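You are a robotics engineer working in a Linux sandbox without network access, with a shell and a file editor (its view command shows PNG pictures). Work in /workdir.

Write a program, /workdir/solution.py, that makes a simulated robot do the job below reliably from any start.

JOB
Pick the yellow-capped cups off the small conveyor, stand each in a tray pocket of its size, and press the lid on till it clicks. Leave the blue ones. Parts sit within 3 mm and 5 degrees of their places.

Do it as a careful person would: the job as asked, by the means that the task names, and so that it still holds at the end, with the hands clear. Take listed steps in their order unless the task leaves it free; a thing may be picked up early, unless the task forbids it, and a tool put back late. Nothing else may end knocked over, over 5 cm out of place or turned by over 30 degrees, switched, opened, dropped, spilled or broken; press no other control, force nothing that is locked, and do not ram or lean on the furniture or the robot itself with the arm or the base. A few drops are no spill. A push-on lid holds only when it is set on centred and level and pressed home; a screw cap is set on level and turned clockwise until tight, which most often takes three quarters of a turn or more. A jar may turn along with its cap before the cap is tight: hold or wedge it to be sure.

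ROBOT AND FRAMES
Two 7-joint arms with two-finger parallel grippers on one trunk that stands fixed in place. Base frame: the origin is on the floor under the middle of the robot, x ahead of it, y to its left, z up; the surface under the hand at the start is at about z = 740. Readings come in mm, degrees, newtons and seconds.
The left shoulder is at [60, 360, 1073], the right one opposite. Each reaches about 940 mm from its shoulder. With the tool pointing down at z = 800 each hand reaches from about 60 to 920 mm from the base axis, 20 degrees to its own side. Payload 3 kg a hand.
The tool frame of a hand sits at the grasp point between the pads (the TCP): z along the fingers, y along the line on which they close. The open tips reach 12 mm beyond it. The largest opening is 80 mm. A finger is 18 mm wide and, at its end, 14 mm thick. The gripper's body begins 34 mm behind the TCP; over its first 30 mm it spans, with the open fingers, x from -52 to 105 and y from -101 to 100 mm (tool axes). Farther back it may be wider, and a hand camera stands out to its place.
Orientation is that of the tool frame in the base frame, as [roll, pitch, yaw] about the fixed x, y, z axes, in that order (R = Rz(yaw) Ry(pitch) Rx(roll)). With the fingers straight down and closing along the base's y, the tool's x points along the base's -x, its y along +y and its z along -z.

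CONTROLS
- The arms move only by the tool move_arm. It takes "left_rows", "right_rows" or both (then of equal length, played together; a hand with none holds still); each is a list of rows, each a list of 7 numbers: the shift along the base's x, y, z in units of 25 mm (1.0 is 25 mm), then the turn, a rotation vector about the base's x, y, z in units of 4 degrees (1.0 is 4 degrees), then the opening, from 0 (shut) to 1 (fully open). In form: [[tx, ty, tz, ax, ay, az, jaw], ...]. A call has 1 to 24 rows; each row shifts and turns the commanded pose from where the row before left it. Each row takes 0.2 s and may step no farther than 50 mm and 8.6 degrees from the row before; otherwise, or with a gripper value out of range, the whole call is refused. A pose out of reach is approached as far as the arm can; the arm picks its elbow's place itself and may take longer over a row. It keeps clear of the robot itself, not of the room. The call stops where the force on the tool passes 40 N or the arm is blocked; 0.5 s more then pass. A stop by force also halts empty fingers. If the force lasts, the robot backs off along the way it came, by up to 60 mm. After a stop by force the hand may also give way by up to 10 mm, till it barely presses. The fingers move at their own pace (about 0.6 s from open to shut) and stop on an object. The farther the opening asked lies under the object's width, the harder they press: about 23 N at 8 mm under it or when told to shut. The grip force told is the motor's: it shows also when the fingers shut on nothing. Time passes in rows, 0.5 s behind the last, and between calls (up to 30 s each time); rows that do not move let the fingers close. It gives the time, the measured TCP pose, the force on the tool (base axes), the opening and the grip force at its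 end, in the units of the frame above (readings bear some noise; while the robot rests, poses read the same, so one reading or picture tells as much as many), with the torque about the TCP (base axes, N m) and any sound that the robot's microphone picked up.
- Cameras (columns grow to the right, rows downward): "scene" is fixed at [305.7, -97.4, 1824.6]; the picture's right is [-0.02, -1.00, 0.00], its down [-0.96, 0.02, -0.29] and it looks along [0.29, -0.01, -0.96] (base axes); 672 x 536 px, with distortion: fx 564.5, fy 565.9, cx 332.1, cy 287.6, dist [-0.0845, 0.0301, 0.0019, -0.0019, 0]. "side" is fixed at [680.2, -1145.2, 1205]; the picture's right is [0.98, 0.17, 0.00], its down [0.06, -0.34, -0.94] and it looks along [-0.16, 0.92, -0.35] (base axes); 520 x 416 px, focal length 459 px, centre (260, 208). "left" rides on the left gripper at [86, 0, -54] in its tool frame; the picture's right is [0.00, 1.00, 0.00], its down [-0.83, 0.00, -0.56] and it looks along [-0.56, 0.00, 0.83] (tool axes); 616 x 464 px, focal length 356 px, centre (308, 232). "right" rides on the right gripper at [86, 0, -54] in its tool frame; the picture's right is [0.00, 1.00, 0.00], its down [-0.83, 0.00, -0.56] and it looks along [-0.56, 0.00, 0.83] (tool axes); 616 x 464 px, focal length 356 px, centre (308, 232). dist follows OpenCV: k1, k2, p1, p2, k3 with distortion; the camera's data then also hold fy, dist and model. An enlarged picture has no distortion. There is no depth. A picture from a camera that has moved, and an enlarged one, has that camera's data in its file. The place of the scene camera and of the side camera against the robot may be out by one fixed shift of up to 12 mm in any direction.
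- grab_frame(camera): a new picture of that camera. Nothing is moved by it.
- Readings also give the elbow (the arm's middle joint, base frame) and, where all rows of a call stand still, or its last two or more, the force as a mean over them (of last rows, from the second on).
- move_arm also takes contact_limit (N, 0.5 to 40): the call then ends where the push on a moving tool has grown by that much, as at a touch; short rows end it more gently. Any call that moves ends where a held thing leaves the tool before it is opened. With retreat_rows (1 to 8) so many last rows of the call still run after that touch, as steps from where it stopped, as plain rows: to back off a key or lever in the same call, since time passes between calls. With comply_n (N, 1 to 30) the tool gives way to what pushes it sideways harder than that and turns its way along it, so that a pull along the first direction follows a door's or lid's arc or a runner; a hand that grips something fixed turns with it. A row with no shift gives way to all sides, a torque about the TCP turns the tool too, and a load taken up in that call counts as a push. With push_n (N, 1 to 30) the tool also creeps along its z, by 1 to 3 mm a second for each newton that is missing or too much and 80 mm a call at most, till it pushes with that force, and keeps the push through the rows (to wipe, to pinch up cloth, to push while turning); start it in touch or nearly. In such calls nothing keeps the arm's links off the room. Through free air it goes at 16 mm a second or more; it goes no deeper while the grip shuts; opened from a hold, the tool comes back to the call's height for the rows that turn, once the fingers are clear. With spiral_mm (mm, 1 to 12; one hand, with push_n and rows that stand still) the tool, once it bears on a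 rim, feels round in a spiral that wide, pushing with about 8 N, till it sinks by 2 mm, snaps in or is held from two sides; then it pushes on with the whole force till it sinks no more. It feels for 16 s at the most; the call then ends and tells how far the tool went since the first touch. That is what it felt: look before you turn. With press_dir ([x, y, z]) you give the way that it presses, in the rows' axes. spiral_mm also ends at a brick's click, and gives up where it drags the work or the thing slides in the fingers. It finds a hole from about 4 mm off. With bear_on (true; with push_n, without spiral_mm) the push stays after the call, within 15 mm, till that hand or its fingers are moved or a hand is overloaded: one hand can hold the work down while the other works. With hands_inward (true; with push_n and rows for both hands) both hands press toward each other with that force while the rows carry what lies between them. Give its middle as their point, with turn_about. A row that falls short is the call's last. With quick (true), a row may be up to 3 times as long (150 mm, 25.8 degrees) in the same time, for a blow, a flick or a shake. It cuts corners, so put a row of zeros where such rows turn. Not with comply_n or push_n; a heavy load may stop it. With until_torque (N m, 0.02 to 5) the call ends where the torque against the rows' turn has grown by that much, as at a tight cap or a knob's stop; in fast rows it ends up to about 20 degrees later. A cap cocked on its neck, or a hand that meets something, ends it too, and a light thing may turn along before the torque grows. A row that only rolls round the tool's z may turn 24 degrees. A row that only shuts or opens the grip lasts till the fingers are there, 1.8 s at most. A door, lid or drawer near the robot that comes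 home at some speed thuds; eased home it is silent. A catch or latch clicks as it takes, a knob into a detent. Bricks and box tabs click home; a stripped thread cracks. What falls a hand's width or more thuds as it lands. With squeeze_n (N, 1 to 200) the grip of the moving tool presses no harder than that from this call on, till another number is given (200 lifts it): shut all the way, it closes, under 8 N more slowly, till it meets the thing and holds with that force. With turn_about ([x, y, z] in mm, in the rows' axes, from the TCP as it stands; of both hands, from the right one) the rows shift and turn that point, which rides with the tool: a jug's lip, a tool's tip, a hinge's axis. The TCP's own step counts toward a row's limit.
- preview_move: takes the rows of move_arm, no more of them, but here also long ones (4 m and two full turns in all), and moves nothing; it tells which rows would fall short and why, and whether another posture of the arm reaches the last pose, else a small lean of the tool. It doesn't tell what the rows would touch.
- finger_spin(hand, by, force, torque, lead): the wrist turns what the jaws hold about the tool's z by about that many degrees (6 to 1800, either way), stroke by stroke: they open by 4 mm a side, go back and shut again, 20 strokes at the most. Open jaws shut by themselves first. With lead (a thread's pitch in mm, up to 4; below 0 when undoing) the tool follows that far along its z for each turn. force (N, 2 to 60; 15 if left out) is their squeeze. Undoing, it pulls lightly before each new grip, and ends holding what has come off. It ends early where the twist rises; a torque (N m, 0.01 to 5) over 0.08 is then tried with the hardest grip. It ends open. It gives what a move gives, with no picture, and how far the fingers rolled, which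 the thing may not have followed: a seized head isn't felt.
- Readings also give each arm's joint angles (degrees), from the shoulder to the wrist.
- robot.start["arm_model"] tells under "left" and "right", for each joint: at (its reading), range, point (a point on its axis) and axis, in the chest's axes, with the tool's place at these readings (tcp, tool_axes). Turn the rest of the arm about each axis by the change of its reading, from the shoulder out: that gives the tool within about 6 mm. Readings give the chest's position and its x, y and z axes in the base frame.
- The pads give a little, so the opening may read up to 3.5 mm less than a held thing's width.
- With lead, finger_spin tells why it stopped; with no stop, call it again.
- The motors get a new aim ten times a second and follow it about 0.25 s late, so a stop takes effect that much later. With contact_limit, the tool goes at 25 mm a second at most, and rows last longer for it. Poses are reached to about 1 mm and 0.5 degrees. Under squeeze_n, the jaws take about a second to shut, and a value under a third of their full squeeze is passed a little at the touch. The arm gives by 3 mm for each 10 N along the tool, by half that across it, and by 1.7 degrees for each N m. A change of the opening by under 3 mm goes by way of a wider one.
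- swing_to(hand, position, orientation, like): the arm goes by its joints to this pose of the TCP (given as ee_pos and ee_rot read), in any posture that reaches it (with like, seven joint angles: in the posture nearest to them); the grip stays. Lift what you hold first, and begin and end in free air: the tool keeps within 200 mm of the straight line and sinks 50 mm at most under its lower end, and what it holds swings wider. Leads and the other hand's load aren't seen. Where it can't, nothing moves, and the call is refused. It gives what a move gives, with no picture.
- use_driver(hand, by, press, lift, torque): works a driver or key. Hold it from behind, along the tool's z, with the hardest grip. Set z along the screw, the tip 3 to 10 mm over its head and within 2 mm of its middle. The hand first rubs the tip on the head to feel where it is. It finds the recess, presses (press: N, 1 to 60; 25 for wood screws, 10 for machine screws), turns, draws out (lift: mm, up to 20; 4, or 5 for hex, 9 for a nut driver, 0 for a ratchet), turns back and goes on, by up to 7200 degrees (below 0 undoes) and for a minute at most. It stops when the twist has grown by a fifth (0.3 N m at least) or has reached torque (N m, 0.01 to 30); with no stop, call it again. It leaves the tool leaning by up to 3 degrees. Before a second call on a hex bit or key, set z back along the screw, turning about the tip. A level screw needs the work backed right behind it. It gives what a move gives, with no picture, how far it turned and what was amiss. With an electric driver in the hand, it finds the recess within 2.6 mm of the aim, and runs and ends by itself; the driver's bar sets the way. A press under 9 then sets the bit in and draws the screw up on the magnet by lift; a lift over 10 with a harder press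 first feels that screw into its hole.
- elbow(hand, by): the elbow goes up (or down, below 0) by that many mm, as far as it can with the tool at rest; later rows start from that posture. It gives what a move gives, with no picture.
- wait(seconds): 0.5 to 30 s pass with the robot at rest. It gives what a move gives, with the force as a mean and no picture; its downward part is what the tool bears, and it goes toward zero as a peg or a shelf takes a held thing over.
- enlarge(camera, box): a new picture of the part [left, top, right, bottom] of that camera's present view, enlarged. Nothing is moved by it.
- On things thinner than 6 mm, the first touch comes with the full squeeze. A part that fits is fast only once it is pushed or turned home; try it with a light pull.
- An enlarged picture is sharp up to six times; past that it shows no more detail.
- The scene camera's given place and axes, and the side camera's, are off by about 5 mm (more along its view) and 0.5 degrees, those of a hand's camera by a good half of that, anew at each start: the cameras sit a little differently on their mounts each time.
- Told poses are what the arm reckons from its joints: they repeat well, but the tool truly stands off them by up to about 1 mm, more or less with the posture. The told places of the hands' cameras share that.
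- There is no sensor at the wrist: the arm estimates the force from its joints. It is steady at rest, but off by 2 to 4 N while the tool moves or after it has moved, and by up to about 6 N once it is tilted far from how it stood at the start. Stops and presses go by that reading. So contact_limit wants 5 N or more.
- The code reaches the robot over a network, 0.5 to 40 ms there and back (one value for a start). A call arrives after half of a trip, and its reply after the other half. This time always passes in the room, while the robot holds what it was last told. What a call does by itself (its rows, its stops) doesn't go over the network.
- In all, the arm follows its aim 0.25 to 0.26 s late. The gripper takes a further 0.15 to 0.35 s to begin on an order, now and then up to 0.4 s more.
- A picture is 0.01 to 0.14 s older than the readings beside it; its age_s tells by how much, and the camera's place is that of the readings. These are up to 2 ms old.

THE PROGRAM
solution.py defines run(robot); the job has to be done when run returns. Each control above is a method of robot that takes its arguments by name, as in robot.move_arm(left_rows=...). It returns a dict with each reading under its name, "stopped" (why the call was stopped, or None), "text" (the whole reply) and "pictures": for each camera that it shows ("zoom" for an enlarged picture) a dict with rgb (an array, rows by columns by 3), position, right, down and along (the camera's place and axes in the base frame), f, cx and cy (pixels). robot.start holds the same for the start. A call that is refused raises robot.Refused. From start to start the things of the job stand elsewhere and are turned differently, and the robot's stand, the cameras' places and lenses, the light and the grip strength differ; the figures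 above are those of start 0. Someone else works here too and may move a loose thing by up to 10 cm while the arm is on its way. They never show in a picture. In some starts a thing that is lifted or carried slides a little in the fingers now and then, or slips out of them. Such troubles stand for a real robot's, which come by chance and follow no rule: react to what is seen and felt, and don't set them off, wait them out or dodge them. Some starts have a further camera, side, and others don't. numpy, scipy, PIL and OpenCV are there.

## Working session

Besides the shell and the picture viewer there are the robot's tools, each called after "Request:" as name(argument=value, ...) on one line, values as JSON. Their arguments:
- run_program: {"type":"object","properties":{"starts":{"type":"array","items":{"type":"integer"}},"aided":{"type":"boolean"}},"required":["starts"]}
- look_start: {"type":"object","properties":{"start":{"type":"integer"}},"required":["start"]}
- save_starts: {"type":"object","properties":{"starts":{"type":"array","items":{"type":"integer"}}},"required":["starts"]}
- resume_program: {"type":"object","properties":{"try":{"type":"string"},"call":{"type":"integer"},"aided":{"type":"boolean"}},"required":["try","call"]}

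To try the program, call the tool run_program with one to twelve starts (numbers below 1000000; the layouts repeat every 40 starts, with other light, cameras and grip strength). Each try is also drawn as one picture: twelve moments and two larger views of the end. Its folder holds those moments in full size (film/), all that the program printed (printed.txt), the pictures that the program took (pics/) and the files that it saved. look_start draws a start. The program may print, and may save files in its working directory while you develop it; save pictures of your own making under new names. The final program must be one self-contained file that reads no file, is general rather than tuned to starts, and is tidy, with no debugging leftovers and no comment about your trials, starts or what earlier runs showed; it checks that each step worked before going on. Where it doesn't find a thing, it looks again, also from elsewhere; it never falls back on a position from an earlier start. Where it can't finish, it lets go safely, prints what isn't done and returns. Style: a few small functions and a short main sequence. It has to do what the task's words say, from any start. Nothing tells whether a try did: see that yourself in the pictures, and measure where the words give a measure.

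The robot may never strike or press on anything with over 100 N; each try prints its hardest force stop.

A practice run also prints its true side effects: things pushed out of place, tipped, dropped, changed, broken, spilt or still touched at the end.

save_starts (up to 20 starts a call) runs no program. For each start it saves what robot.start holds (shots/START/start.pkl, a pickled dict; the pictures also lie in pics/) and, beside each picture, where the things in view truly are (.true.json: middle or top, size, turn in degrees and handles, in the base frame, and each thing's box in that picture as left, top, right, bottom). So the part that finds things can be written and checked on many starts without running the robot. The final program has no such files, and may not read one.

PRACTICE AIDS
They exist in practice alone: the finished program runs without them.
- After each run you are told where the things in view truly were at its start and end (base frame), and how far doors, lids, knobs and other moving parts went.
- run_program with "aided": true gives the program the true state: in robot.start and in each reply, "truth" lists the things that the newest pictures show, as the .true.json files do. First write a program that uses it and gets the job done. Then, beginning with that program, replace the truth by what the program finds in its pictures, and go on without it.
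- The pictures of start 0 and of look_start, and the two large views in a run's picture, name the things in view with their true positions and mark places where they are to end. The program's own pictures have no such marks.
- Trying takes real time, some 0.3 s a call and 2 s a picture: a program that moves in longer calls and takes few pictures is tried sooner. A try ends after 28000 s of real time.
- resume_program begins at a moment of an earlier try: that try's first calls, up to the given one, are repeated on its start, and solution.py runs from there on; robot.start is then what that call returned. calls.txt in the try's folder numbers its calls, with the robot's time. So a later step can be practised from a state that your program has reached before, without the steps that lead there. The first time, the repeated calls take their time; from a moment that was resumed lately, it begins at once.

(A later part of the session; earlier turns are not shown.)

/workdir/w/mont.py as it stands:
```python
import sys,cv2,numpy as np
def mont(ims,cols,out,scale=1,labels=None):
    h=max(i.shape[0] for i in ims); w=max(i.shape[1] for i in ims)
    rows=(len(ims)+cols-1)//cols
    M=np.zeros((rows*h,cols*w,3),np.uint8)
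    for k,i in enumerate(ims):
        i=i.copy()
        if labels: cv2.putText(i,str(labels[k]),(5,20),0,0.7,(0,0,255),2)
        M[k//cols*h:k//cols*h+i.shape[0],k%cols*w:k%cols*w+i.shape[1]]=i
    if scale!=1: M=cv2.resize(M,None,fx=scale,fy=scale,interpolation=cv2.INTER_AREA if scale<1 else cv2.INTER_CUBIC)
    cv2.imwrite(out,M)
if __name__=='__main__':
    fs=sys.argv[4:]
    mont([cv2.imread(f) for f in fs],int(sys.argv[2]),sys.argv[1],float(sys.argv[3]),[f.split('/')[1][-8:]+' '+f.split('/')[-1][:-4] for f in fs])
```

View /workdir/w/m1.png

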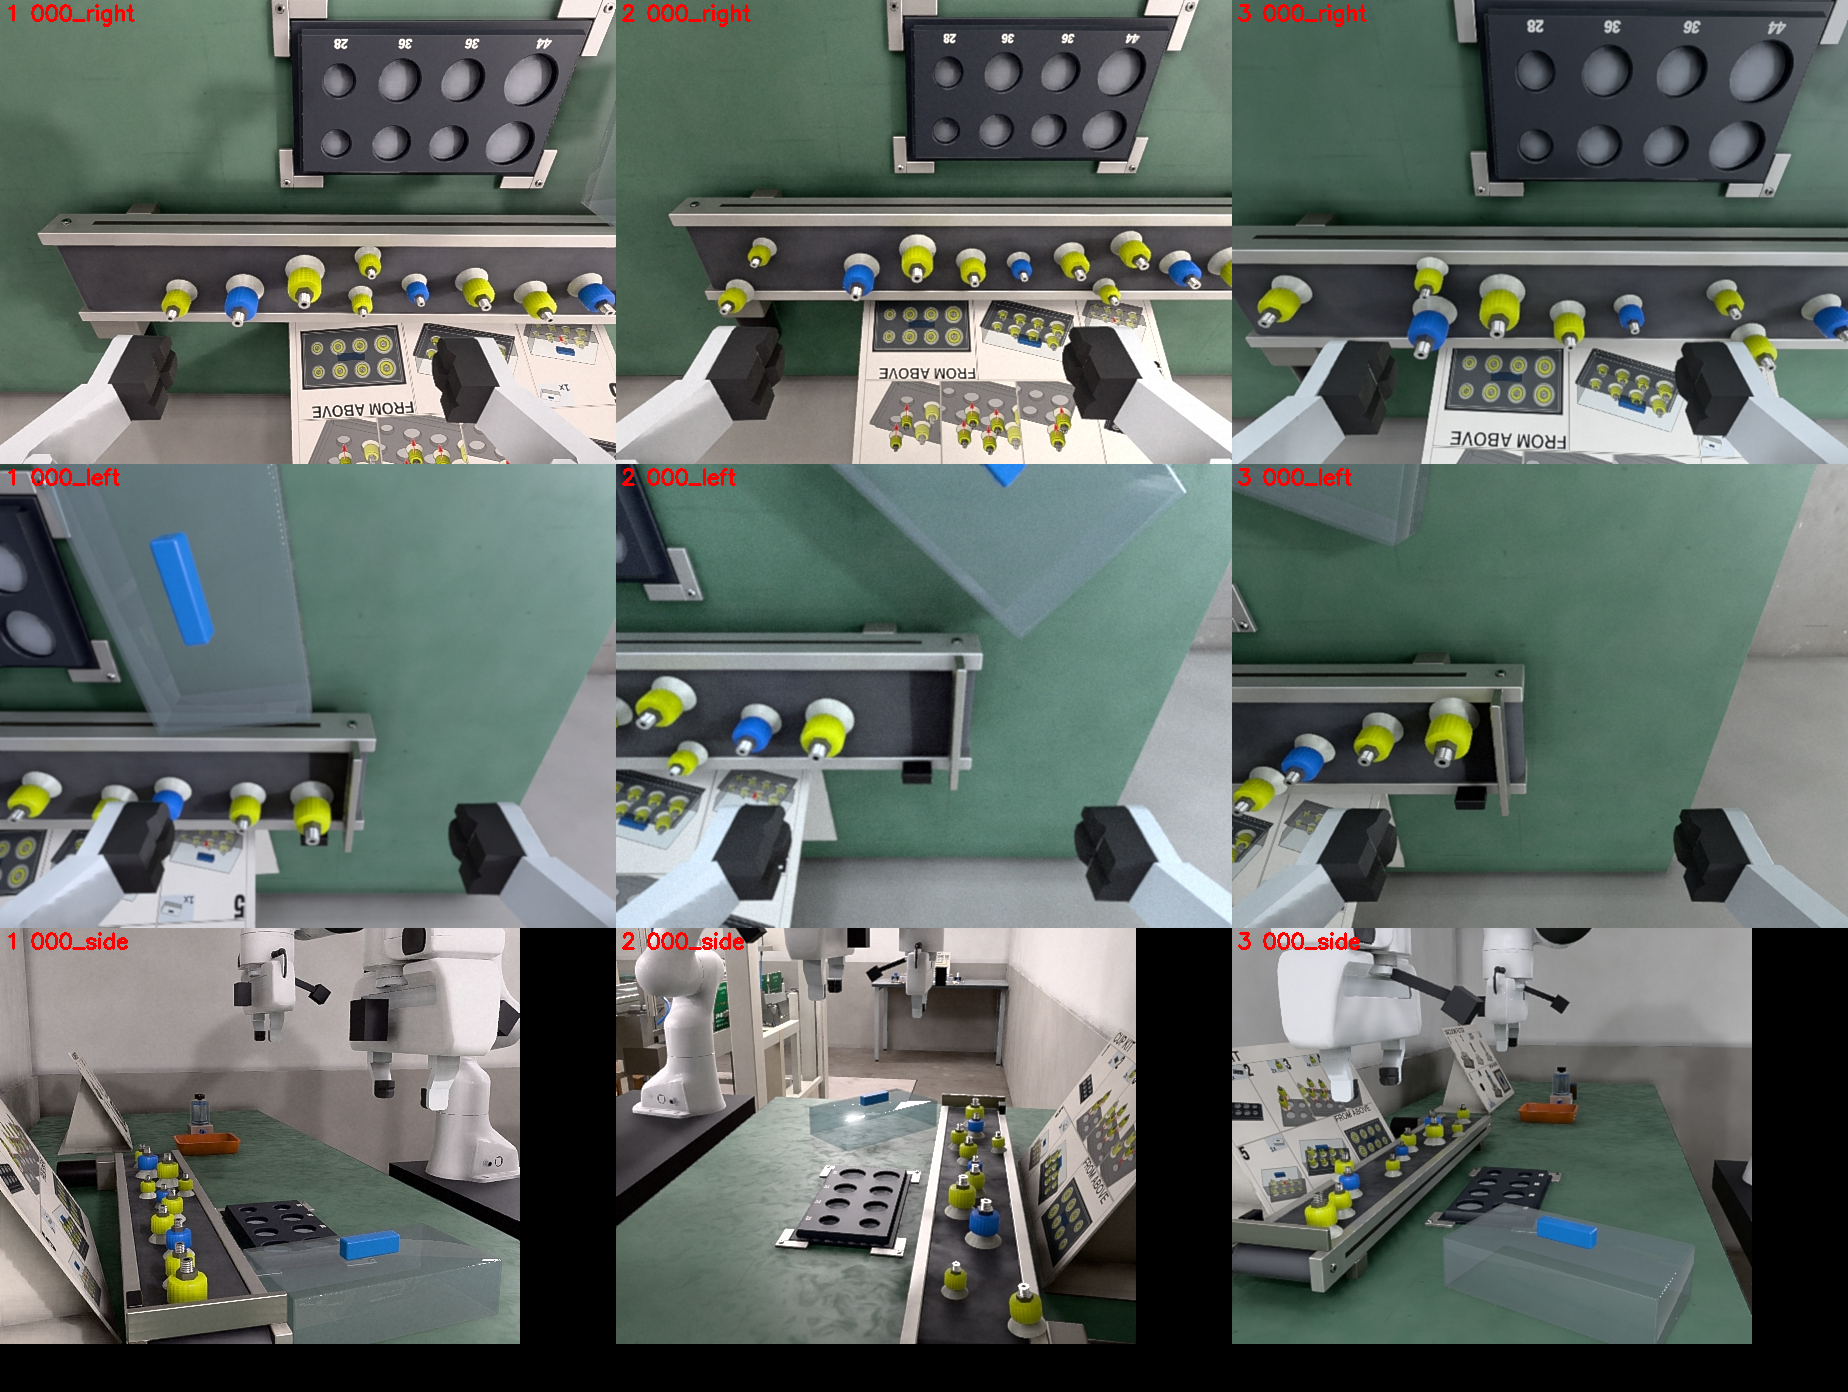

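Request:
look_start(start=19)

```text
time: 0.0
left_ee_pos: [525.7, 155.6, 1011.2]
left_ee_rot: [180.0, 0.0, 179.9]
left_wrist_force: [0.0, 0.0, 0.0]
left_wrist_torque: [0.0, 0.0, 0.0]
left_opening: 80.2
left_grasp_force: 0.0
left_joint angles: [18.2, -2.5, 5.5, 130.9, 0.3, 51.6, 23.4]
left_elbow: [121.9, 331.2, 1391.9]
right_ee_pos: [507.5, -258.3, 1081.3]
right_ee_rot: [180.0, 0.0, 179.9]
right_wrist_force: [0.0, 0.0, 0.0]
right_wrist_torque: [0.0, 0.0, 0.0]
right_opening: 80.2
right_grasp_force: 0.0
right_joint angles: [7.2, -15.7, 5.3, 134.2, 1.6, 61.4, 11.5]
right_elbow: [52.9, -353.0, 1398.9]
chest position: [0.0, -0.1, 1072.9]
chest axes: [[1.0, -0.0004, 0.0], [0.0004, 1.0, 0.0], [0.0, 0.0, 1.0]]
pictures: runs/003_start19/pics/000_scene.png, runs/003_start19/pics/000_right.png, runs/003_start19/pics/000_left.png, runs/003_start19/pics/000_side.png
```

```bash
cd /workdir; cat > solution.py <<'E'
import numpy as np, pickle
from scipy.spatial.transform import Rotation as Rot
def run(robot):
    def show(r):
        print(r['time'] if 'time' in r else None,[(t['name'][:8],t['centre'],t['tilt']) for t in r.get('truth',[])])
    show(robot.start)
    r=robot.enlarge(camera='scene',box=[240,10,490,180]); print(r.keys(), r['text']); print({k:v for k,v in r['pictures']['zoom'].items() if k!='rgb'},r['pictures']['zoom']['rgb'].shape)
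    r=robot.enlarge(camera='scene',box=[310,230,480,345])
    r=robot.enlarge(camera='side',box=[390,295,490,375])
    r=robot.enlarge(camera='side',box=[250,215,370,305])
    r=robot.enlarge(camera='side',box=[200,150,320,240])
    for i in range(2):
        r=robot.wait(seconds=5); print(r['text'])
        r=robot.grab_frame(camera='scene'); show(r); print(r.keys(), r['text'])
    r=robot.move_arm(right_rows=[[0.75,1.6,-0.5,0,0,0,1]]*12)
    print(r['text'], r.keys(), list(r['pictures'])); show(r)
    r=robot.grab_frame(camera='right'); show(r)
    r=robot.enlarge(camera='right',box=[154,116,462,348]); print({k:v for k,v in r['pictures']['zoom'].items() if k!='rgb'},r['pictures']['zoom']['rgb'].shape)
    r=robot.preview_move(right_rows=[[12,0,-3,0,0,0,1],[0,10,0,0,0,0,1],[0,10,0,0,0,0,1]]); print(r)
E
```

```text
(no output)
```

Request:
run_program(starts=[0], aided=true)

```text
start 0: the program ran to its end; ended at 15 s after 13 calls; force stops 0; side effects: none; picture: runs/004_start0/film.png
truly, at the start (base frame, mm): large yellow-capped cup middle [777.0, 129.0, 828.0], turned -73.0 degrees; large yellow-capped cup middle [779.0, -340.0, 828.0], turned -53.0 degrees; medium yellow-capped cup middle [792.0, 55.0, 823.0], turned 25.0 degrees; medium yellow-capped cup middle [785.0, -144.0, 823.0], turned 65.0 degrees; medium yellow-capped cup middle [809.0, -275.0, 823.0], turned 58.0 degrees; medium yellow-capped cup middle [851.0, -591.0, 826.0], turned 78.0 degrees; small yellow-capped cup middle [705.0, -159.0, 752.0], turned -57.0 degrees; small yellow-capped cup middle [798.0, -557.0, 819.0], turned 170.0 degrees; clear lid middle [448.0, 98.0, 783.0], turned -168.0 degrees
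truly, at the end (base frame, mm): large yellow-capped cup middle [777.0, 129.0, 828.0], turned -73.0 degrees; large yellow-capped cup middle [779.0, -340.0, 828.0], turned -53.0 degrees; medium yellow-capped cup middle [792.0, 55.0, 823.0], turned 25.0 degrees; medium yellow-capped cup middle [785.0, -144.0, 823.0], turned 65.0 degrees; medium yellow-capped cup middle [809.0, -275.0, 823.0], turned 58.0 degrees; medium yellow-capped cup middle [851.0, -591.0, 826.0], turned 78.0 degrees; small yellow-capped cup middle [705.0, -159.0, 752.0], turned -57.0 degrees; small yellow-capped cup middle [798.0, -557.0, 819.0], turned 170.0 degrees; clear lid middle [448.0, 98.0, 783.0], turned -168.0 degrees; black pocket tray middle [615.0, -220.0, 749.0], turned -90.0 degrees; small blue-capped cup middle [797.0, -215.0, 819.0], turned -70.0 degrees; medium blue-capped cup middle [799.0, -20.0, 823.0], turned -90.0 degrees; large blue-capped cup middle [807.0, -410.0, 828.0], turned -50.0 degrees; cup kit leaflet middle [971.0, -173.0, 873.0], turned -84.0 degrees
)
{'stopped': None, 'text': 'right hand would fall short: row 1, 2, 3 (row 1: the arm is stretched; short by 17.0 mm and 0.0 degrees; no clear posture reaches the last pose from here)', 'right hand would fall short': 'row 1, 2, 3 (row 1: the arm is stretched; short by 17.0 mm and 0.0 degrees; no clear posture reaches the last pose from here)', 'truth': [{'name': 'large yellow-capped cup', 'centre': [777.0, 129.0, 828.0], 'size': [44.0, 44.0, 53.0], 'yaw': -73.0, 'tilt': 0, 'foot_top_z': [802.0, 855.0]}, {'name': 'large yellow-capped cup', 'centre': [779.0, -340.0, 828.0], 'size': [44.0, 44.0, 53.0], 'yaw': -53.0, 'tilt': 0, 'foot_top_z': [802.0, 855.0]}, {'name': 'medium yellow-capped cup', 'centre': [792.0, 55.0, 823.0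], 'size': [36.0, 36.0, 43.0], 'yaw': 25.0, 'tilt': 0, 'foot_top_z': [802.0, 845.0]}, {'name': 'medium yellow-capped cup', 'centre': [785.0, -144.0, 823.0], 'size': [36.0, 36.0, 43.0], 'yaw': 65.0, 'tilt': 0, 'foot_top_z': [802.0, 845.0]}, {'name': 'medium yellow-capped cup', 'centre': [809.0, -275.0, 823.0], 'size': [36.0, 36.0, 43.0], 'yaw': 58.0, 'tilt': 0, 'foot_top_z': [802.0, 845.0]}, {'name': 'medium yellow-capped cup', 'centre': [851.0, -591.0, 826.0], 'size': [36.0, 36.0, 43.0], 'yaw': 78.0, 'tilt': 0, 'foot_top_z': [805.0, 848.0]}, {'name': 'small yellow-capped cup', 'centre': [705.0, -159.0, 752.0], 'size': [28.0, 28.0, 33.0], 'yaw': -57.0, 'tilt': 97, 'foot_top_z': [733.0, 770.0]}, {'name': 'small yellow-capped cup', 'centre': [798.0, -557.0, 819.0], 'size': [28.0, 28.0, 33.0], 'yaw': 170.0, 'tilt': 0, 'foot_top_z': [802.0, 835.0]}, {'name': 'clear lid', 'centre': [448.0, 98.0, 783.0], 'size': [258.0, 142.0, 86.0], 'yaw': -168.0, 'tilt': 0, 'foot_top_z': [740.0, 826.0]}, {'name': 'black pocket tray', 'centre': [615.0, -220.0, 749.0], 'size': [264.0, 148.0, 18.0], 'yaw': -90.0, 'tilt': 0, 'foot_top_z': [740.0, 758.0]}, {'name': 'small blue-capped cup', 'centre': [797.0, -215.0, 819.0], 'size': [28.0, 28.0, 33.0], 'yaw': -70.0, 'tilt': 0, 'foot_top_z': [802.0, 835.0]}, {'name': 'medium blue-capped cup', 'centre': [799.0, -20.0, 823.0], 'size': [36.0, 36.0, 43.0], 'yaw': -90.0, 'tilt': 0, 'foot_top_z': [802.0, 845.0]}, {'name': 'large blue-capped cup', 'centre': [807.0, -410.0, 828.0], 'size': [44.0, 44.0, 53.0], 'yaw': -50.0, 'tilt': 0, 'foot_top_z': [802.0, 855.0]}, {'name': 'cup kit leaflet', 'centre': [971.0, -173.0, 873.0], 'size': [420.0, 193.0, 265.0], 'yaw': -84.0, 'tilt': 0, 'foot_top_z': [740.0, 1005.0]}], 'pictures': {}}
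```

```bash
cd /workdir/runs/004_start0; ls . pics film; cat calls.txt; cut -c1-900 printed.txt
```

```text
.:
calls.txt
film
film.png
pics
printed.txt
solution.py

film:
00_0s.png
01_0s.png
02_6s.png
03_6s.png
04_6s.png
05_6s.png
06_11s.png
07_11s.png
08_11s.png
09_11s.png
10_15s.png
11_15s.png

pics:
000_left.json
000_left.png
000_right.json
000_right.png
000_scene.json
000_scene.png
000_side.json
000_side.png
001_zoom.json
001_zoom.png
002_zoom.json
002_zoom.png
003_zoom.json
003_zoom.png
004_zoom.json
004_zoom.png
005_zoom.json
005_zoom.png
008_scene.json
008_scene.png
011_scene.json
011_scene.png
013_right.json
013_right.png
014_zoom.json
014_zoom.png
1 0.1 s enlarge
2 0.1 s enlarge
3 0.2 s enlarge
4 0.2 s enlarge
5 0.2 s enlarge
6 5.8 s wait
7 5.8 s grab_frame
8 11.3 s wait
9 11.4 s grab_frame
10 15.1 s move_arm
11 15.1 s grab_frame
12 15.1 s enlarge
13 15.2 s preview_move
0.0 [('large ye', [777.0, 129.0, 828.0], 0), ('large ye', [779.0, -340.0, 828.0], 0), ('medium y', [792.0, 55.0, 823.0], 0), ('medium y', [785.0, -144.0, 823.0], 0), ('medium y', [809.0, -275.0, 823.0], 0), ('medium y', [851.0, -591.0, 826.0], 0), ('small ye', [705.0, -159.0, 752.0], 97), ('small ye', [798.0, -557.0, 819.0], 0), ('clear li', [448.0, 98.0, 783.0], 0)]
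dict_keys(['stopped', 'text', '2.62 times; it has an f, cx and cy of its own', 'truth', 'pictures']) 2.62 times; it has an f, cx and cy of its own
{'position': array([ 305.7,  -97.4, 1824.6]), 'right': array([-0.0224, -0.9997,  0.    ]), 'down': array([-0.9575,  0.0215, -0.2877]), 'along': array([ 0.2876, -0.0064, -0.9577]), 'f': 1477.4, 'cx': 245.7, 'cy': 783.1, 'age_s': 0.015} (538, 672, 3)
time: 5.8
left_ee_pos: [476.5, 190.6, 1071.2]
left_ee_rot: [180.0, 0.0, 179.9]
left_wrist_force: [-0.3, -0.4, -0.2]
left_mean force: [-0.12, -0.36, -0.18]
left_wrist_torque: [0.01, -0.08, 0.01]
left_opening: 80.0
left_grasp_force: 0.0
left_joint angles: [12.4, -16.9, 9.2, 136.8, 3.1, 60.0, 19.6]
left_elbow: [43.1, 350.1, 1398.9]
right_ee_pos: [340.2, -672.8, 1059.1]
right_ee_rot: [-179.9, 0.0, 180.0]
right_wrist_force: [0.1, 0.7, -0.5]
right_mean force: [0.45, 0.82, -0.22]
right_wrist_torque: [-0.07, -0.03, 0.04]
right_opening: 80.0
right_grasp_force: 0.1
right_joint angles: [-48.0, -21.4, -0.1, 143.1, -0.1, 58.3, -48.1]
right_elbow: [34.0, -330.9, 1397.0]
chest position: [0.2, -0.0, 1072.9]
chest axes: [[1.0, 0.0, 0.0], [0.0, 1.0, 0.0], [0.0, 0.0, 1.0]]
None [('large ye', [777.0, 129.0, 828.0], 0), ('large ye', [779.0, -340.0, 828.0], 0), ('medium y', [792.0, 55.0, 823.0], 0), ('medium y', [785.0, -144.0, 823.0], 0), ('medium y', [809.0, -275.0, 823.0], 0), ('medium y', [851.0, -591.0, 826.0], 0), ('small ye', [705.0, -159.0, 752.0], 97), ('small ye', [798.0, -557.0, 819.0], 0), ('clear li', [448.0, 98.0, 783.0], 0)]
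dict_keys(['stopped', 'text', 'taken', 'truth', 'pictures']) taken
time: 11.3
left_ee_pos: [476.6, 190.6, 1071.2]
left_ee_rot: [180.0, 0.0, 179.9]
left_wrist_force: [-0.5, -0.5, -0.2]
left_mean force: [-0.32, -0.61, -0.1]
left_wrist_torque: [0.0, -0.13, 0.0]
left_opening: 80.0
left_grasp_force: 0.2
left_joint angles: [12.4, -16.9, 9.2, 136.8, 3.1, 60.0, 19.6]
left_elbow: [43.1, 350.1, 1398.9]
right_ee_pos: [340.2, -672.8, 1059.1]
right_ee_rot: [-179.9, 0.0, 180.0]
right_wrist_force: [-0.6, 0.8, -0.6]
right_mean force: [0.09, 0.66, -0.81]
right_wrist_torque: [-0.08, -0.07, 0.11]
right_opening: 80.0
right_grasp_force: 0.0
right_joint angles: [-48.0, -21.4, -0.1, 143.1, -0.1, 58.3, -48.1]
right_elbow: [34.0, -330.9, 1397.0]
chest position: [0.2, -0.0, 1072.9]
chest axes: [[1.0, 0.0, 0.0], [0.0, 1.0, 0.0], [0.0, 0.0, 1.0]]
None [('large ye', [777.0, 129.0, 828.0], 0), ('large ye', [779.0, -340.0, 828.0], 0), ('medium y', [792.0, 55.0, 823.0], 0), ('medium y', [785.0, -144.0, 823.0], 0), ('medium y', [809.0, -275.0, 823.0], 0), ('medium y', [851.0, -591.0, 826.0], 0), ('small ye', [705.0, -159.0, 752.0], 97), ('small ye', [798.0, -557.0, 819.0], 0), ('clear li', [448.0, 98.0, 783.0], 0)]
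dict_keys(['stopped', 'text', 'taken', 'truth', 'pictures']) taken
time: 15.1
left_ee_pos: [476.5, 190.9, 1071.2]
left_ee_rot: [180.0, 0.0, 179.9]
left_wrist_force: [-0.1, -1.0, -1.6]
left_wrist_torque: [0.15, -0.19, 0.05]
left_opening: 80.0
left_grasp_force: 0.1
left_joint angles: [12.4, -17.0, 9.2, 136.8, 3.1, 60.0, 19.5]
left_elbow: [43.1, 350.1, 1398.9]
right_ee_pos: [566.6, -193.5, 909.6]
right_ee_rot: [180.0, 0.1, 180.0]
right_wrist_force: [0.3, 1.1, 0.2]
right_wrist_torque: [-0.15, -0.05, 0.05]
right_opening: 80.0
right_grasp_force: 0.1
right_joint angles: [-18.9, 14.0, 36.9, 130.3, -13.4, 39.1, 27.7]
right_elbow: [209.0, -359.0, 1364.0]
right joints allow a turn about the tool's z of: [90.0, -270.0]
chest position: [0.2, -0.0, 1072.9]
chest axes: [[1.0, 0.0, 0.0], [0.0, 1.0, 0.0], [0.0, 0.0, 1.0]] dict_keys(['stopped', 'text', 'time', 'left_ee_pos', 'left_ee_rot', 'left_wrist_force', 'left_wrist_torque', 'left_opening', 'left_grasp_force', 'left_joint angles', 'left_elbow', 'right_ee_pos', 'right_ee_rot', 'right_wrist_force', 'right_wrist_torque', 'right_opening', 'right_grasp_force', 'right_joint angles', 'right_elbow', "right joints allow a turn about the tool's z of", 'chest position', 'chest axes', 'truth', 'pictures']) []
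15.1 [('large ye', [777.0, 129.0, 828.0], 0), ('large ye', [779.0, -340.0, 828.0], 0), ('medium y', [792.0, 55.0, 823.0], 0), ('medium y', [785.0, -144.0, 823.0], 0), ('medium y', [809.0, -275.0, 823.0], 0), ('medium y', [851.0, -591.0, 826.0], 0), ('small ye', [705.0, -159.0, 752.0], 97), ('small ye', [798.0, -557.0, 819.0], 0), ('clear li', [448.0, 98.0, 783.0], 0), ('black po', [615.0, -220.0, 749.0], 0), ('small bl', [797.0, -215.0, 819.0], 0), ('medium b', [799.0, -20.0, 823.0], 0), ('large bl', [807.0, -410.0, 828.0], 0), ('cup kit ', [971.0, -173.0, 873.0], 0)]
None [('large ye', [777.0, 129.0, 828.0], 0), ('large ye', [779.0, -340.0, 828.0], 0), ('medium y', [792.0, 55.0, 823.0], 0), ('medium y', [785.0, -144.0, 823.0], 0), ('medium y', [809.0, -275.0, 823.0], 0), ('medium y', [851.0, -591.0, 826.0], 0), ('small ye', [705.0, -159.0, 752.0], 97), ('small ye', [798.0, -557.0, 819.0], 0), ('clear li', [448.0, 98.0, 783.0], 0), ('black po', [615.0, -220.0, 749.0], 0), ('small bl', [797.0, -215.0, 819.0], 0), ('medium b', [799.0, -20.0, 823.0], 0), ('large bl', [807.0, -410.0, 828.0], 0), ('cup kit ', [971.0, -173.0, 873.0], 0)]
{'position': array([ 479.2, -193.1,  964.7]), 'right': array([-1.7e-03,  1.0e+00, -7.0e-04]), 'down': array([0.826 , 0.0018, 0.5636]), 'along': array([ 5.636e-01,  4.000e-04, -8.261e-01]), 'f': 713.0, 'cx': 308.0, 'cy': 232.0, 'age_s': 0.032} (464, 616, 3)
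{'stopped': None, 'text': 'right hand would fall short: row 1, 2, 3 (row 1: the arm is stretched; short by 17.0 mm and 0.0 degrees; no clear posture reaches the last pose from here)', 'right hand would fall short': 'row 1, 2, 3 (row 1: the arm is stretched; short by 17.0 mm and 0.0 degrees; no clear posture reaches the last pose from here)', 'truth': [{'name': 'large yellow-capped cup', 'centre': [777.0, 129.0, 828.0], 'size': [44.0, 44.0, 53.0], 'yaw': -73.0, 'tilt': 0, 'foot_top_z': [802.0, 855.0]}, {'name': 'large yellow-capped cup', 'centre': [779.0, -340.0, 828.0], 'size': [44.0, 44.0, 53.0], 'yaw': -53.0, 'tilt': 0, 'foot_top_z': [802.0, 855.0]}, {'name': 'medium yellow-capped cup', 'centre': [792.0, 55.0, 823.0], 'size': [36.0, 36.0, 43.0], 'yaw': 25.0, 'tilt': 0, 'foot_top_z': [802.0, 845.0]}, {'name': 'medium yellow-capped cup', 'centre': [785.0, -144.0, 823.0], 'size': [36.0, 3
```

```bash
cd /workdir; python3 w/mont.py w/m1.png 3 1 runs/004_start0/pics/00[1-5]_zoom.png runs/004_start0/pics/013_right.png runs/004_start0/pics/014_zoom.png
```

```text
(no output)
```

View /workdir/w/m1.png

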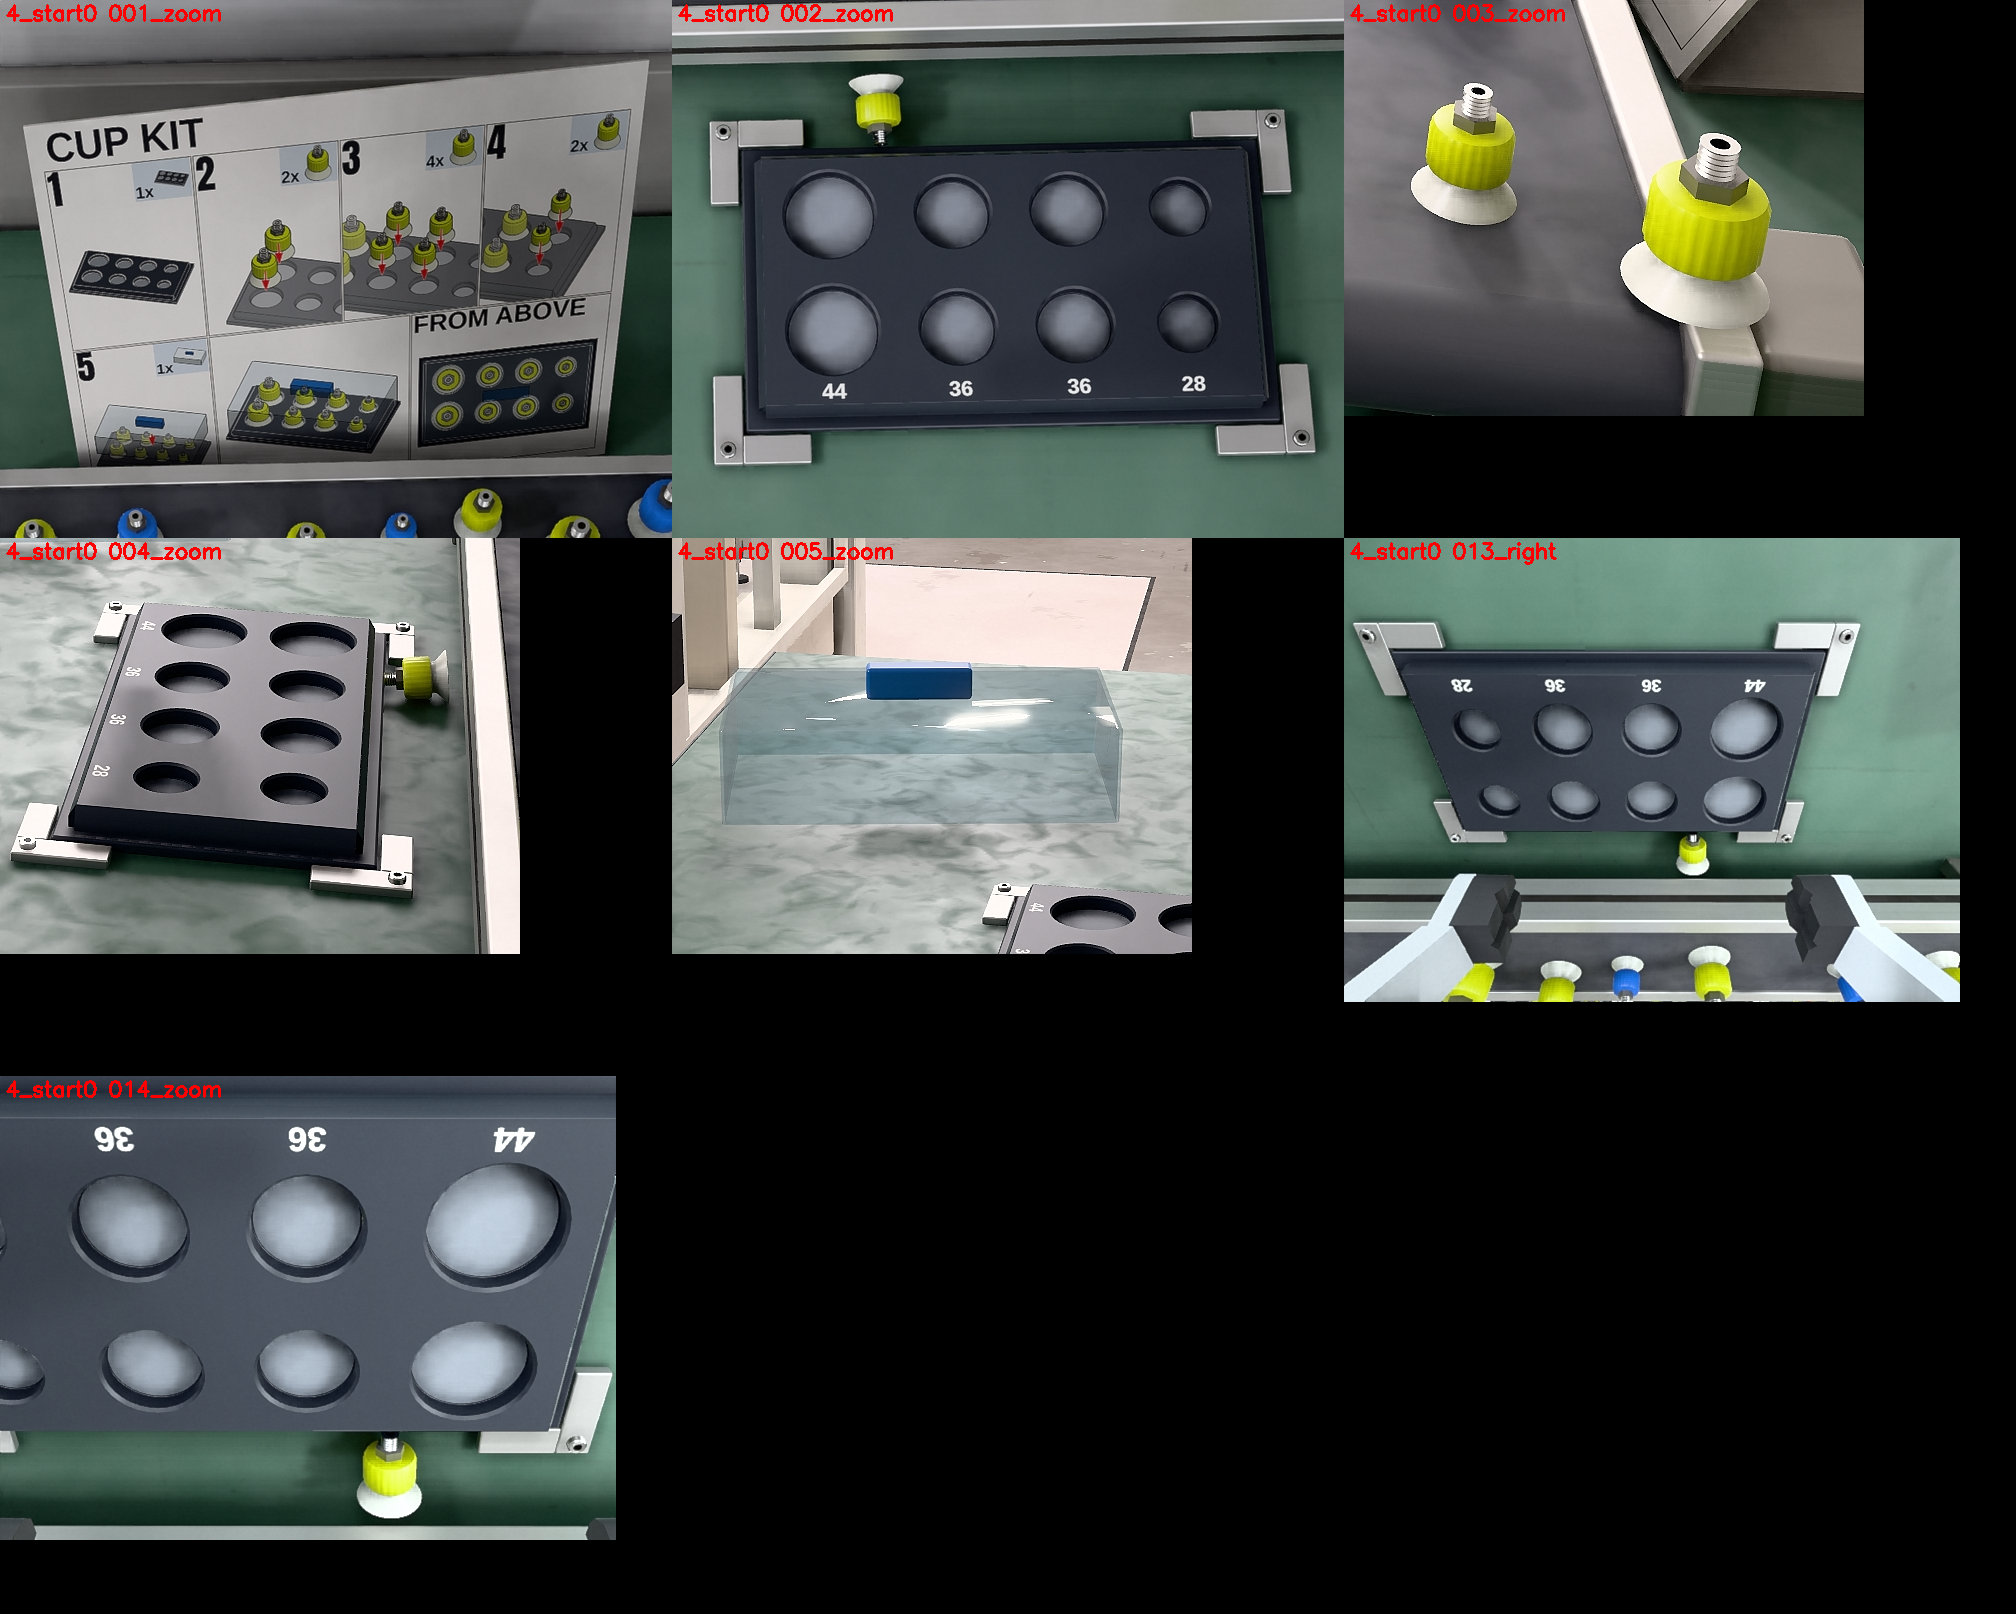

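```bash
cd /workdir; cat > w/head.py <<'E'
import numpy as np, pickle, cv2
from scipy.spatial.transform import Rotation as Rot
DOWN=np.diag([-1.,1,-1])
def RZ(a): return Rot.from_euler('z',a,degrees=True).as_matrix()
def RY(a): return Rot.from_euler('y',a,degrees=True).as_matrix()
def RX(a): return Rot.from_euler('x',a,degrees=True).as_matrix()
class Arm:
    def __init__(s,robot,n): s.robot=robot; s.n=n; s.r=robot.start; s.jaw=1.0
    @property
    def p(s): return np.array(s.r[s.n+'_ee_pos'])
    @property
    def R(s): return Rot.from_euler('xyz',s.r[s.n+'_ee_rot'],degrees=True).as_matrix()
    def rows(s,rows,**k):
        s.r=s.robot.move_arm(**{s.n+'_rows':[list(map(float,r)) for r in rows]},**k)
        r=s.r;n=s.n
        extra={k:v for k,v in r.items() if not k.startswith(('left_','right_','chest')) and k not in('text','truth','pictures','time') and 'allow' not in k and v}
        print(r['time'],n,r[n+'_ee_pos'],r[n+'_ee_rot'],'F',r[n+'_wrist_force'],'op',r[n+'_opening'],r[n+'_grasp_force'],extra)
        return s.r
    def go(s,p,R=None,jaw=None,step=40,**k):
        if jaw is not None: s.jaw=jaw
        R=s.R if R is None else R
        d=np.array(p)-s.p; w=Rot.from_matrix(R@s.R.T).as_rotvec(degrees=True)
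        n=int(max(1,np.ceil(np.linalg.norm(d)/step),np.ceil(np.linalg.norm(w)/8)))
        rows=[[*(d/n/25),*(w/n/4),s.jaw]]*n
        print('->',np.round(p,1),end=' ')
        for i in range(0,n,24):
            s.rows(rows[i:i+24],**k)
            if s.r['stopped']: break
        return s.r
    def grip(s,jaw,**k):
        s.jaw=jaw; return s.rows([[0]*6+[jaw]]*2,**k)
LOG=[]
def proj(pic,P):
    d=np.asarray(P,float)-pic['position']; z=d@pic['along']
    return np.stack([pic['cx']+pic['f']*(d@pic['right'])/z,pic['cy']+pic['f']*(d@pic['down'])/z],-1)
def snap(robot,cam,arm=None,tag='',box=None):
    r=robot.grab_frame(camera=cam) if box is None else robot.enlarge(camera=cam,box=[int(b) for b in box])
    pic=list(r['pictures'].values())[0]
    LOG.append(dict(tag=tag,cam=cam,pic=pic,truth=r.get('truth'),r={k:v for k,v in arm.r.items() if k!='pictures'} if arm else None))
    pickle.dump(LOG,open('log.pkl','wb'))
    return pic
def zoom_at(robot,cam,pic,P,half,arm=None,tag=''):
    u,v=proj(pic,P); h,w=pic['rgb'].shape[:2]
    hv=half*h/w
    u=np.clip(u,half,w-half); v=np.clip(v,hv,h-hv)
    return snap(robot,cam,arm,tag,[u-half,v-hv,u+half,v+hv])
E
cat w/head.py > solution.py; cat >> solution.py <<'E'
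def run(robot):
    a=Arm(robot,'right'); side=robot.start['pictures']['side']
    P=np.array([600,-560,1150.])
    d=P-side['position']; yaw=np.degrees(np.arctan2(-d[0],d[1]))
    a.go(P,RZ(yaw)@DOWN); a.go(P,RZ(yaw)@DOWN); a.go(P,RZ(yaw)@DOWN)
    snap(robot,'side',a,'full')
    zoom_at(robot,'side',side,P+[0,0,30],120,a,'handx')
    zoom_at(robot,'side',side,P+[0,0,10],45,a,'fingx')
    a.go(P,RZ(yaw+90)@DOWN);a.go(P,RZ(yaw+90)@DOWN)
    zoom_at(robot,'side',side,P+[0,0,30],120,a,'handy')
    zoom_at(robot,'side',side,P+[0,0,10],60,a,'fingy')
    a.go(P-[0,0,150],RZ(yaw)@DOWN)
    snap(robot,'side',a,'full')
    for c,h in (([779,-340,802],53),([798,-557,802],33),([809,-275,802],43)):
        g=np.array(c)+[0,0,h*0.5+4]
        a.go(g+[0,0,80],DOWN,jaw=0.7); a.go(g+[0,0,80],DOWN)
        pic=snap(robot,'right',a,'above%d'%h)
        zoom_at(robot,'right',pic,g,70,a,'abovez%d'%h)
        a.go(g,DOWN,step=10,contact_limit=8); a.go(g,DOWN)
        snap(robot,'right',a,'at%d'%h)
        a.grip(0)
        a.go(g+[0,0,80],DOWN)
        snap(robot,'right',a,'held%d'%h)
        Q=P+[0,0,30]
        a.go(Q,RZ(yaw+90)@DOWN)
        zoom_at(robot,'side',side,Q,45,a,'cup%d'%h)
        a.go(g+[0,0,80],DOWN)
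        a.go(g,DOWN,step=10,contact_limit=8)
        a.grip(0.7)
        a.go(g+[0,0,80],DOWN)
E
```

```text
(no output)
```

Request:
run_program(starts=[0], aided=true)

```text
start 0: the program ran to its end; ended at 79 s after 60 calls; force stops 0; side effects: none; picture: runs/005_start0/film.png
truly, at the start (base frame, mm): large yellow-capped cup middle [777.0, 129.0, 828.0], turned -73.0 degrees; large yellow-capped cup middle [779.0, -340.0, 828.0], turned -53.0 degrees; medium yellow-capped cup middle [792.0, 55.0, 823.0], turned 25.0 degrees; medium yellow-capped cup middle [785.0, -144.0, 823.0], turned 65.0 degrees; medium yellow-capped cup middle [809.0, -275.0, 823.0], turned 58.0 degrees; medium yellow-capped cup middle [851.0, -591.0, 826.0], turned 78.0 degrees; small yellow-capped cup middle [705.0, -159.0, 752.0], turned -57.0 degrees; small yellow-capped cup middle [798.0, -557.0, 819.0], turned 170.0 degrees; clear lid middle [448.0, 98.0, 783.0], turned -168.0 degrees
truly, at the end (base frame, mm): large yellow-capped cup middle [777.0, 129.0, 828.0], turned -73.0 degrees; large yellow-capped cup middle [779.0, -339.0, 828.0], turned -54.0 degrees; medium yellow-capped cup middle [792.0, 55.0, 823.0], turned 25.0 degrees; medium yellow-capped cup middle [785.0, -144.0, 823.0], turned 65.0 degrees; medium yellow-capped cup middle [809.0, -274.0, 823.0], turned 58.0 degrees; medium yellow-capped cup middle [851.0, -591.0, 826.0], turned 78.0 degrees; small yellow-capped cup middle [705.0, -159.0, 752.0], turned -57.0 degrees; small yellow-capped cup middle [796.0, -557.0, 819.0], turned 170.0 degrees; clear lid middle [448.0, 98.0, 783.0], turned -168.0 degrees; small blue-capped cup middle [797.0, -215.0, 819.0], turned -70.0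 degrees; large blue-capped cup middle [807.0, -410.0, 828.0], turned -50.0 degrees; cup kit leaflet middle [971.0, -173.0, 873.0], turned -84.0 degrees; black pocket tray middle [615.0, -220.0, 749.0], turned -90.0 degrees; medium blue-capped cup middle [799.0, -20.0, 823.0], turned -90.0 degrees
179.8, 0.1, -179.9] F [0.7, 1.4, -1.2] op 55.7 0.1 {}
-> [ 798.  -557.   902.5] 35.2 right [799.0, -556.4, 903.6] [179.6, 0.0, -179.9] F [0.9, 1.3, -0.5] op 55.7 0.1 {}
-> [ 798.  -557.   902.5] 35.9 right [797.9, -557.6, 902.0] [-179.8, -0.1, 179.5] F [0.2, 2.1, -0.4] op 55.7 0.1 {}
-> [ 798.  -557.   822.5] 39.8 right [797.6, -556.9, 823.3] [-179.8, -0.2, 180.0] F [-0.4, -0.1, 0.1] op 55.7 0.0 {}
-> [ 798.  -557.   822.5] 40.5 right [798.2, -556.9, 821.9] [179.7, 0.3, 180.0] F [-0.4, 0.1, -1.3] op 55.7 0.0 {}
41.9 right [798.2, -557.4, 822.0] [179.8, 0.2, -179.9] F [1.6, 0.5, -0.2] op 21.1 22.6 {}
-> [ 798.  -557.   902.5] 43.0 right [797.6, -557.3, 902.3] [179.9, -0.1, -179.9] F [-0.3, 1.7, -1.4] op 21.1 23.0 {}
-> [ 600. -560. 1180.] 46.2 right [599.9, -559.1, 1181.0] [180.0, 0.1, -81.9] F [0.8, -0.2, -0.5] op 21.1 23.0 {}
-> [ 798.  -557.   902.5] 49.3 right [797.6, -556.4, 902.9] [-179.9, -0.1, 179.4] F [-1.7, 1.0, -1.6] op 21.1 22.5 {}
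-> [ 798.  -557.   822.5] 53.1 right [797.8, -557.3, 822.5] [180.0, -0.1, -179.5] F [0.0, 0.3, 0.0] op 21.1 23.0 {}
54.6 right [797.8, -557.3, 822.5] [180.0, -0.1, -179.5] F [0.3, 0.2, -0.6] op 56.0 0.0 {}
-> [ 798.  -557.   902.5] 55.9 right [797.6, -557.6, 902.8] [-180.0, -0.1, -180.0] F [0.9, 1.0, 1.1] op 56.0 0.0 {}
-> [ 809.  -275.   907.5] 58.0 right [809.4, -275.1, 907.2] [-179.8, 0.0, 179.8] F [1.0, 1.1, 0.1] op 56.0 0.1 {}
-> [ 809.  -275.   907.5] 58.8 right [809.4, -274.8, 907.2] [-179.9, 0.0, 179.9] F [-1.0, -0.1, -0.3] op 56.0 0.1 {}
-> [ 809.  -275.   827.5] 62.6 right [809.1, -274.5, 828.0] [-180.0, 0.0, 179.9] F [-0.3, -0.4, -0.9] op 56.0 0.0 {}
-> [ 809.  -275.   827.5] 63.3 right [808.5, -275.7, 827.2] [179.7, 0.0, -179.7] F [-1.2, 0.2, -1.1] op 56.0 0.1 {}
65.2 right [808.7, -275.5, 827.1] [179.7, 0.0, -179.7] F [0.9, 0.2, -0.1] op 27.6 22.9 {}
-> [ 809.  -275.   907.5] 66.4 right [809.0, -275.9, 906.8] [-179.9, 0.1, 179.9] F [0.5, -1.3, -0.2] op 27.6 23.4 {}
-> [ 600. -560. 1180.] 69.5 right [599.4, -559.9, 1180.2] [179.7, 0.2, -82.2] F [1.2, 1.8, -0.4] op 27.6 23.0 {}
-> [ 809.  -275.   907.5] 72.7 right [809.1, -275.1, 907.8] [-179.7, -0.4, 179.8] F [-1.2, 1.4, -0.9] op 27.6 22.7 {}
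-> [ 809.  -275.   827.5] 76.7 right [809.4, -274.4, 827.1] [-179.8, 0.1, -179.6] F [1.0, 0.2, 1.2] op 27.6 22.7 {}
78.0 right [809.4, -274.4, 827.1] [-179.8, 0.1, -179.6] F [0.3, 0.1, 2.3] op 56.4 0.2 {}
-> [ 809.  -275.   907.5] 79.1 right [808.7, -275.5, 907.0] [179.7, 0.0, 179.9] F [-0.2, 1.0, 0.0] op 56.4 0.0 {}
```

```bash
cd /workdir; head -22 runs/005_start0/printed.txt; ls runs/005_start0 runs/005_start0/pics; cat > w/showlog.py <<'E'
import sys,pickle,cv2,re
sys.path.insert(0,'/workdir/w')
from mont import mont
L=pickle.load(open(sys.argv[1]+'/log.pkl','rb'))
L=[(i,l) for i,l in enumerate(L) if re.search(sys.argv[2],l['tag'])]
mont([l['pic']['rgb'][...,::-1] for i,l in L],int(sys.argv[3]),'/workdir/w/m1.png',float(sys.argv[4]) if len(sys.argv)>4 else 1,[f"{i} {l['tag']}" for i,l in L])
E
python3 w/showlog.py runs/005_start0 'full|hand|fing|cup' 3
```

```text
-> [ 600. -560. 1150.] 2.2 right [600.4, -558.9, 1150.0] [-179.9, 0.0, -172.0] F [-0.8, 1.7, -0.5] op 80.0 0.1 {}
-> [ 600. -560. 1150.] 2.9 right [599.5, -560.9, 1149.7] [-179.9, 0.1, -172.5] F [-0.2, 0.6, -0.2] op 80.0 0.0 {}
-> [ 600. -560. 1150.] 3.6 right [600.4, -560.3, 1149.5] [-179.9, 0.1, -172.0] F [-0.6, -0.4, -1.3] op 80.0 0.0 {}
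-> [ 600. -560. 1150.] 6.7 right [600.3, -560.0, 1149.6] [179.9, 0.0, -82.3] F [0.0, 0.7, -0.3] op 80.0 0.0 {}
-> [ 600. -560. 1150.] 7.4 right [600.3, -560.0, 1149.6] [179.9, 0.0, -82.3] F [0.2, 0.4, -1.1] op 80.0 0.0 {}
-> [ 600. -560. 1000.] 10.4 right [600.4, -559.8, 1000.7] [179.9, -0.3, -172.1] F [0.6, 0.1, -0.6] op 80.0 0.0 {}
-> [ 779.  -340.   912.5] 12.6 right [779.2, -340.4, 912.0] [-179.7, 0.0, -179.8] F [0.9, 0.2, -0.9] op 56.0 0.1 {}
-> [ 779.  -340.   912.5] 13.3 right [778.0, -339.9, 912.7] [179.7, 0.1, 179.8] F [-1.5, 0.4, 0.7] op 56.0 0.1 {}
-> [ 779.  -340.   832.5] 17.2 right [779.2, -340.3, 832.8] [-179.8, 0.0, 179.8] F [-0.1, 1.6, -0.2] op 56.0 0.0 {}
-> [ 779.  -340.   832.5] 17.9 right [779.2, -339.1, 833.1] [179.8, 0.0, -179.7] F [0.7, 0.6, -1.8] op 56.0 0.1 {}
19.8 right [779.2, -339.2, 833.1] [179.9, 0.0, -179.7] F [0.0, 1.4, -2.6] op 33.6 23.0 {}
-> [ 779.  -340.   912.5] 20.8 right [778.2, -340.9, 911.4] [179.9, 0.0, 179.8] F [-1.2, -1.0, -2.0] op 33.6 23.0 {}
-> [ 600. -560. 1180.] 24.1 right [600.4, -559.8, 1180.3] [180.0, 0.2, -82.1] F [0.7, 0.4, -0.5] op 33.6 23.0 {}
-> [ 779.  -340.   912.5] 27.3 right [778.8, -340.6, 913.4] [179.9, -0.2, -180.0] F [0.2, 1.0, -0.8] op 33.6 23.4 {}
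-> [ 779.  -340.   832.5] 31.0 right [778.9, -339.5, 832.8] [-179.8, 0.1, -179.9] F [-0.6, 1.7, 0.2] op 33.6 22.9 {}
32.4 right [779.0, -339.4, 831.9] [-179.8, 0.1, -179.9] F [0.6, -0.8, -1.6] op 55.7 0.2 {}
-> [ 779.  -340.   912.5] 33.5 right [778.2, -339.9, 912.1] [-179.8, 0.1, -179.9] F [0.7, 1.4, -1.2] op 55.7 0.1 {}
-> [ 798.  -557.   902.5] 35.2 right [799.0, -556.4, 903.6] [179.6, 0.0, -179.9] F [0.9, 1.3, -0.5] op 55.7 0.1 {}
-> [ 798.  -557.   902.5] 35.9 right [797.9, -557.6, 902.0] [-179.8, -0.1, 179.5] F [0.2, 2.1, -0.4] op 55.7 0.1 {}
-> [ 798.  -557.   822.5] 39.8 right [797.6, -556.9, 823.3] [-179.8, -0.2, 180.0] F [-0.4, -0.1, 0.1] op 55.7 0.0 {}
-> [ 798.  -557.   822.5] 40.5 right [798.2, -556.9, 821.9] [179.7, 0.3, 180.0] F [-0.4, 0.1, -1.3] op 55.7 0.0 {}
41.9 right [798.2, -557.4, 822.0] [179.8, 0.2, -179.9] F [1.6, 0.5, -0.2] op 21.1 22.6 {}
runs/005_start0:
calls.txt
film
film.png
log.pkl
pics
printed.txt
solution.py

runs/005_start0/pics:
000_left.json
000_left.png
000_right.json
000_right.png
000_scene.json
000_scene.png
000_side.json
000_side.png
004_side.json
004_side.png
005_zoom.json
005_zoom.png
006_zoom.json
006_zoom.png
010_zoom.json
010_zoom.png
011_zoom.json
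011_zoom.png
013_side.json
013_side.png
017_right.json
017_right.png
018_zoom.json
018_zoom.png
022_right.json
022_right.png
025_right.json
025_right.png
028_zoom.json
028_zoom.png
036_right.json
036_right.png
037_zoom.json
037_zoom.png
041_right.json
041_right.png
044_right.json
044_right.png
047_zoom.json
047_zoom.png
056_right.json
056_right.png
057_zoom.json
057_zoom.png
060_right.json
060_right.png
064_right.json
064_right.png
066_zoom.json
066_zoom.png
```

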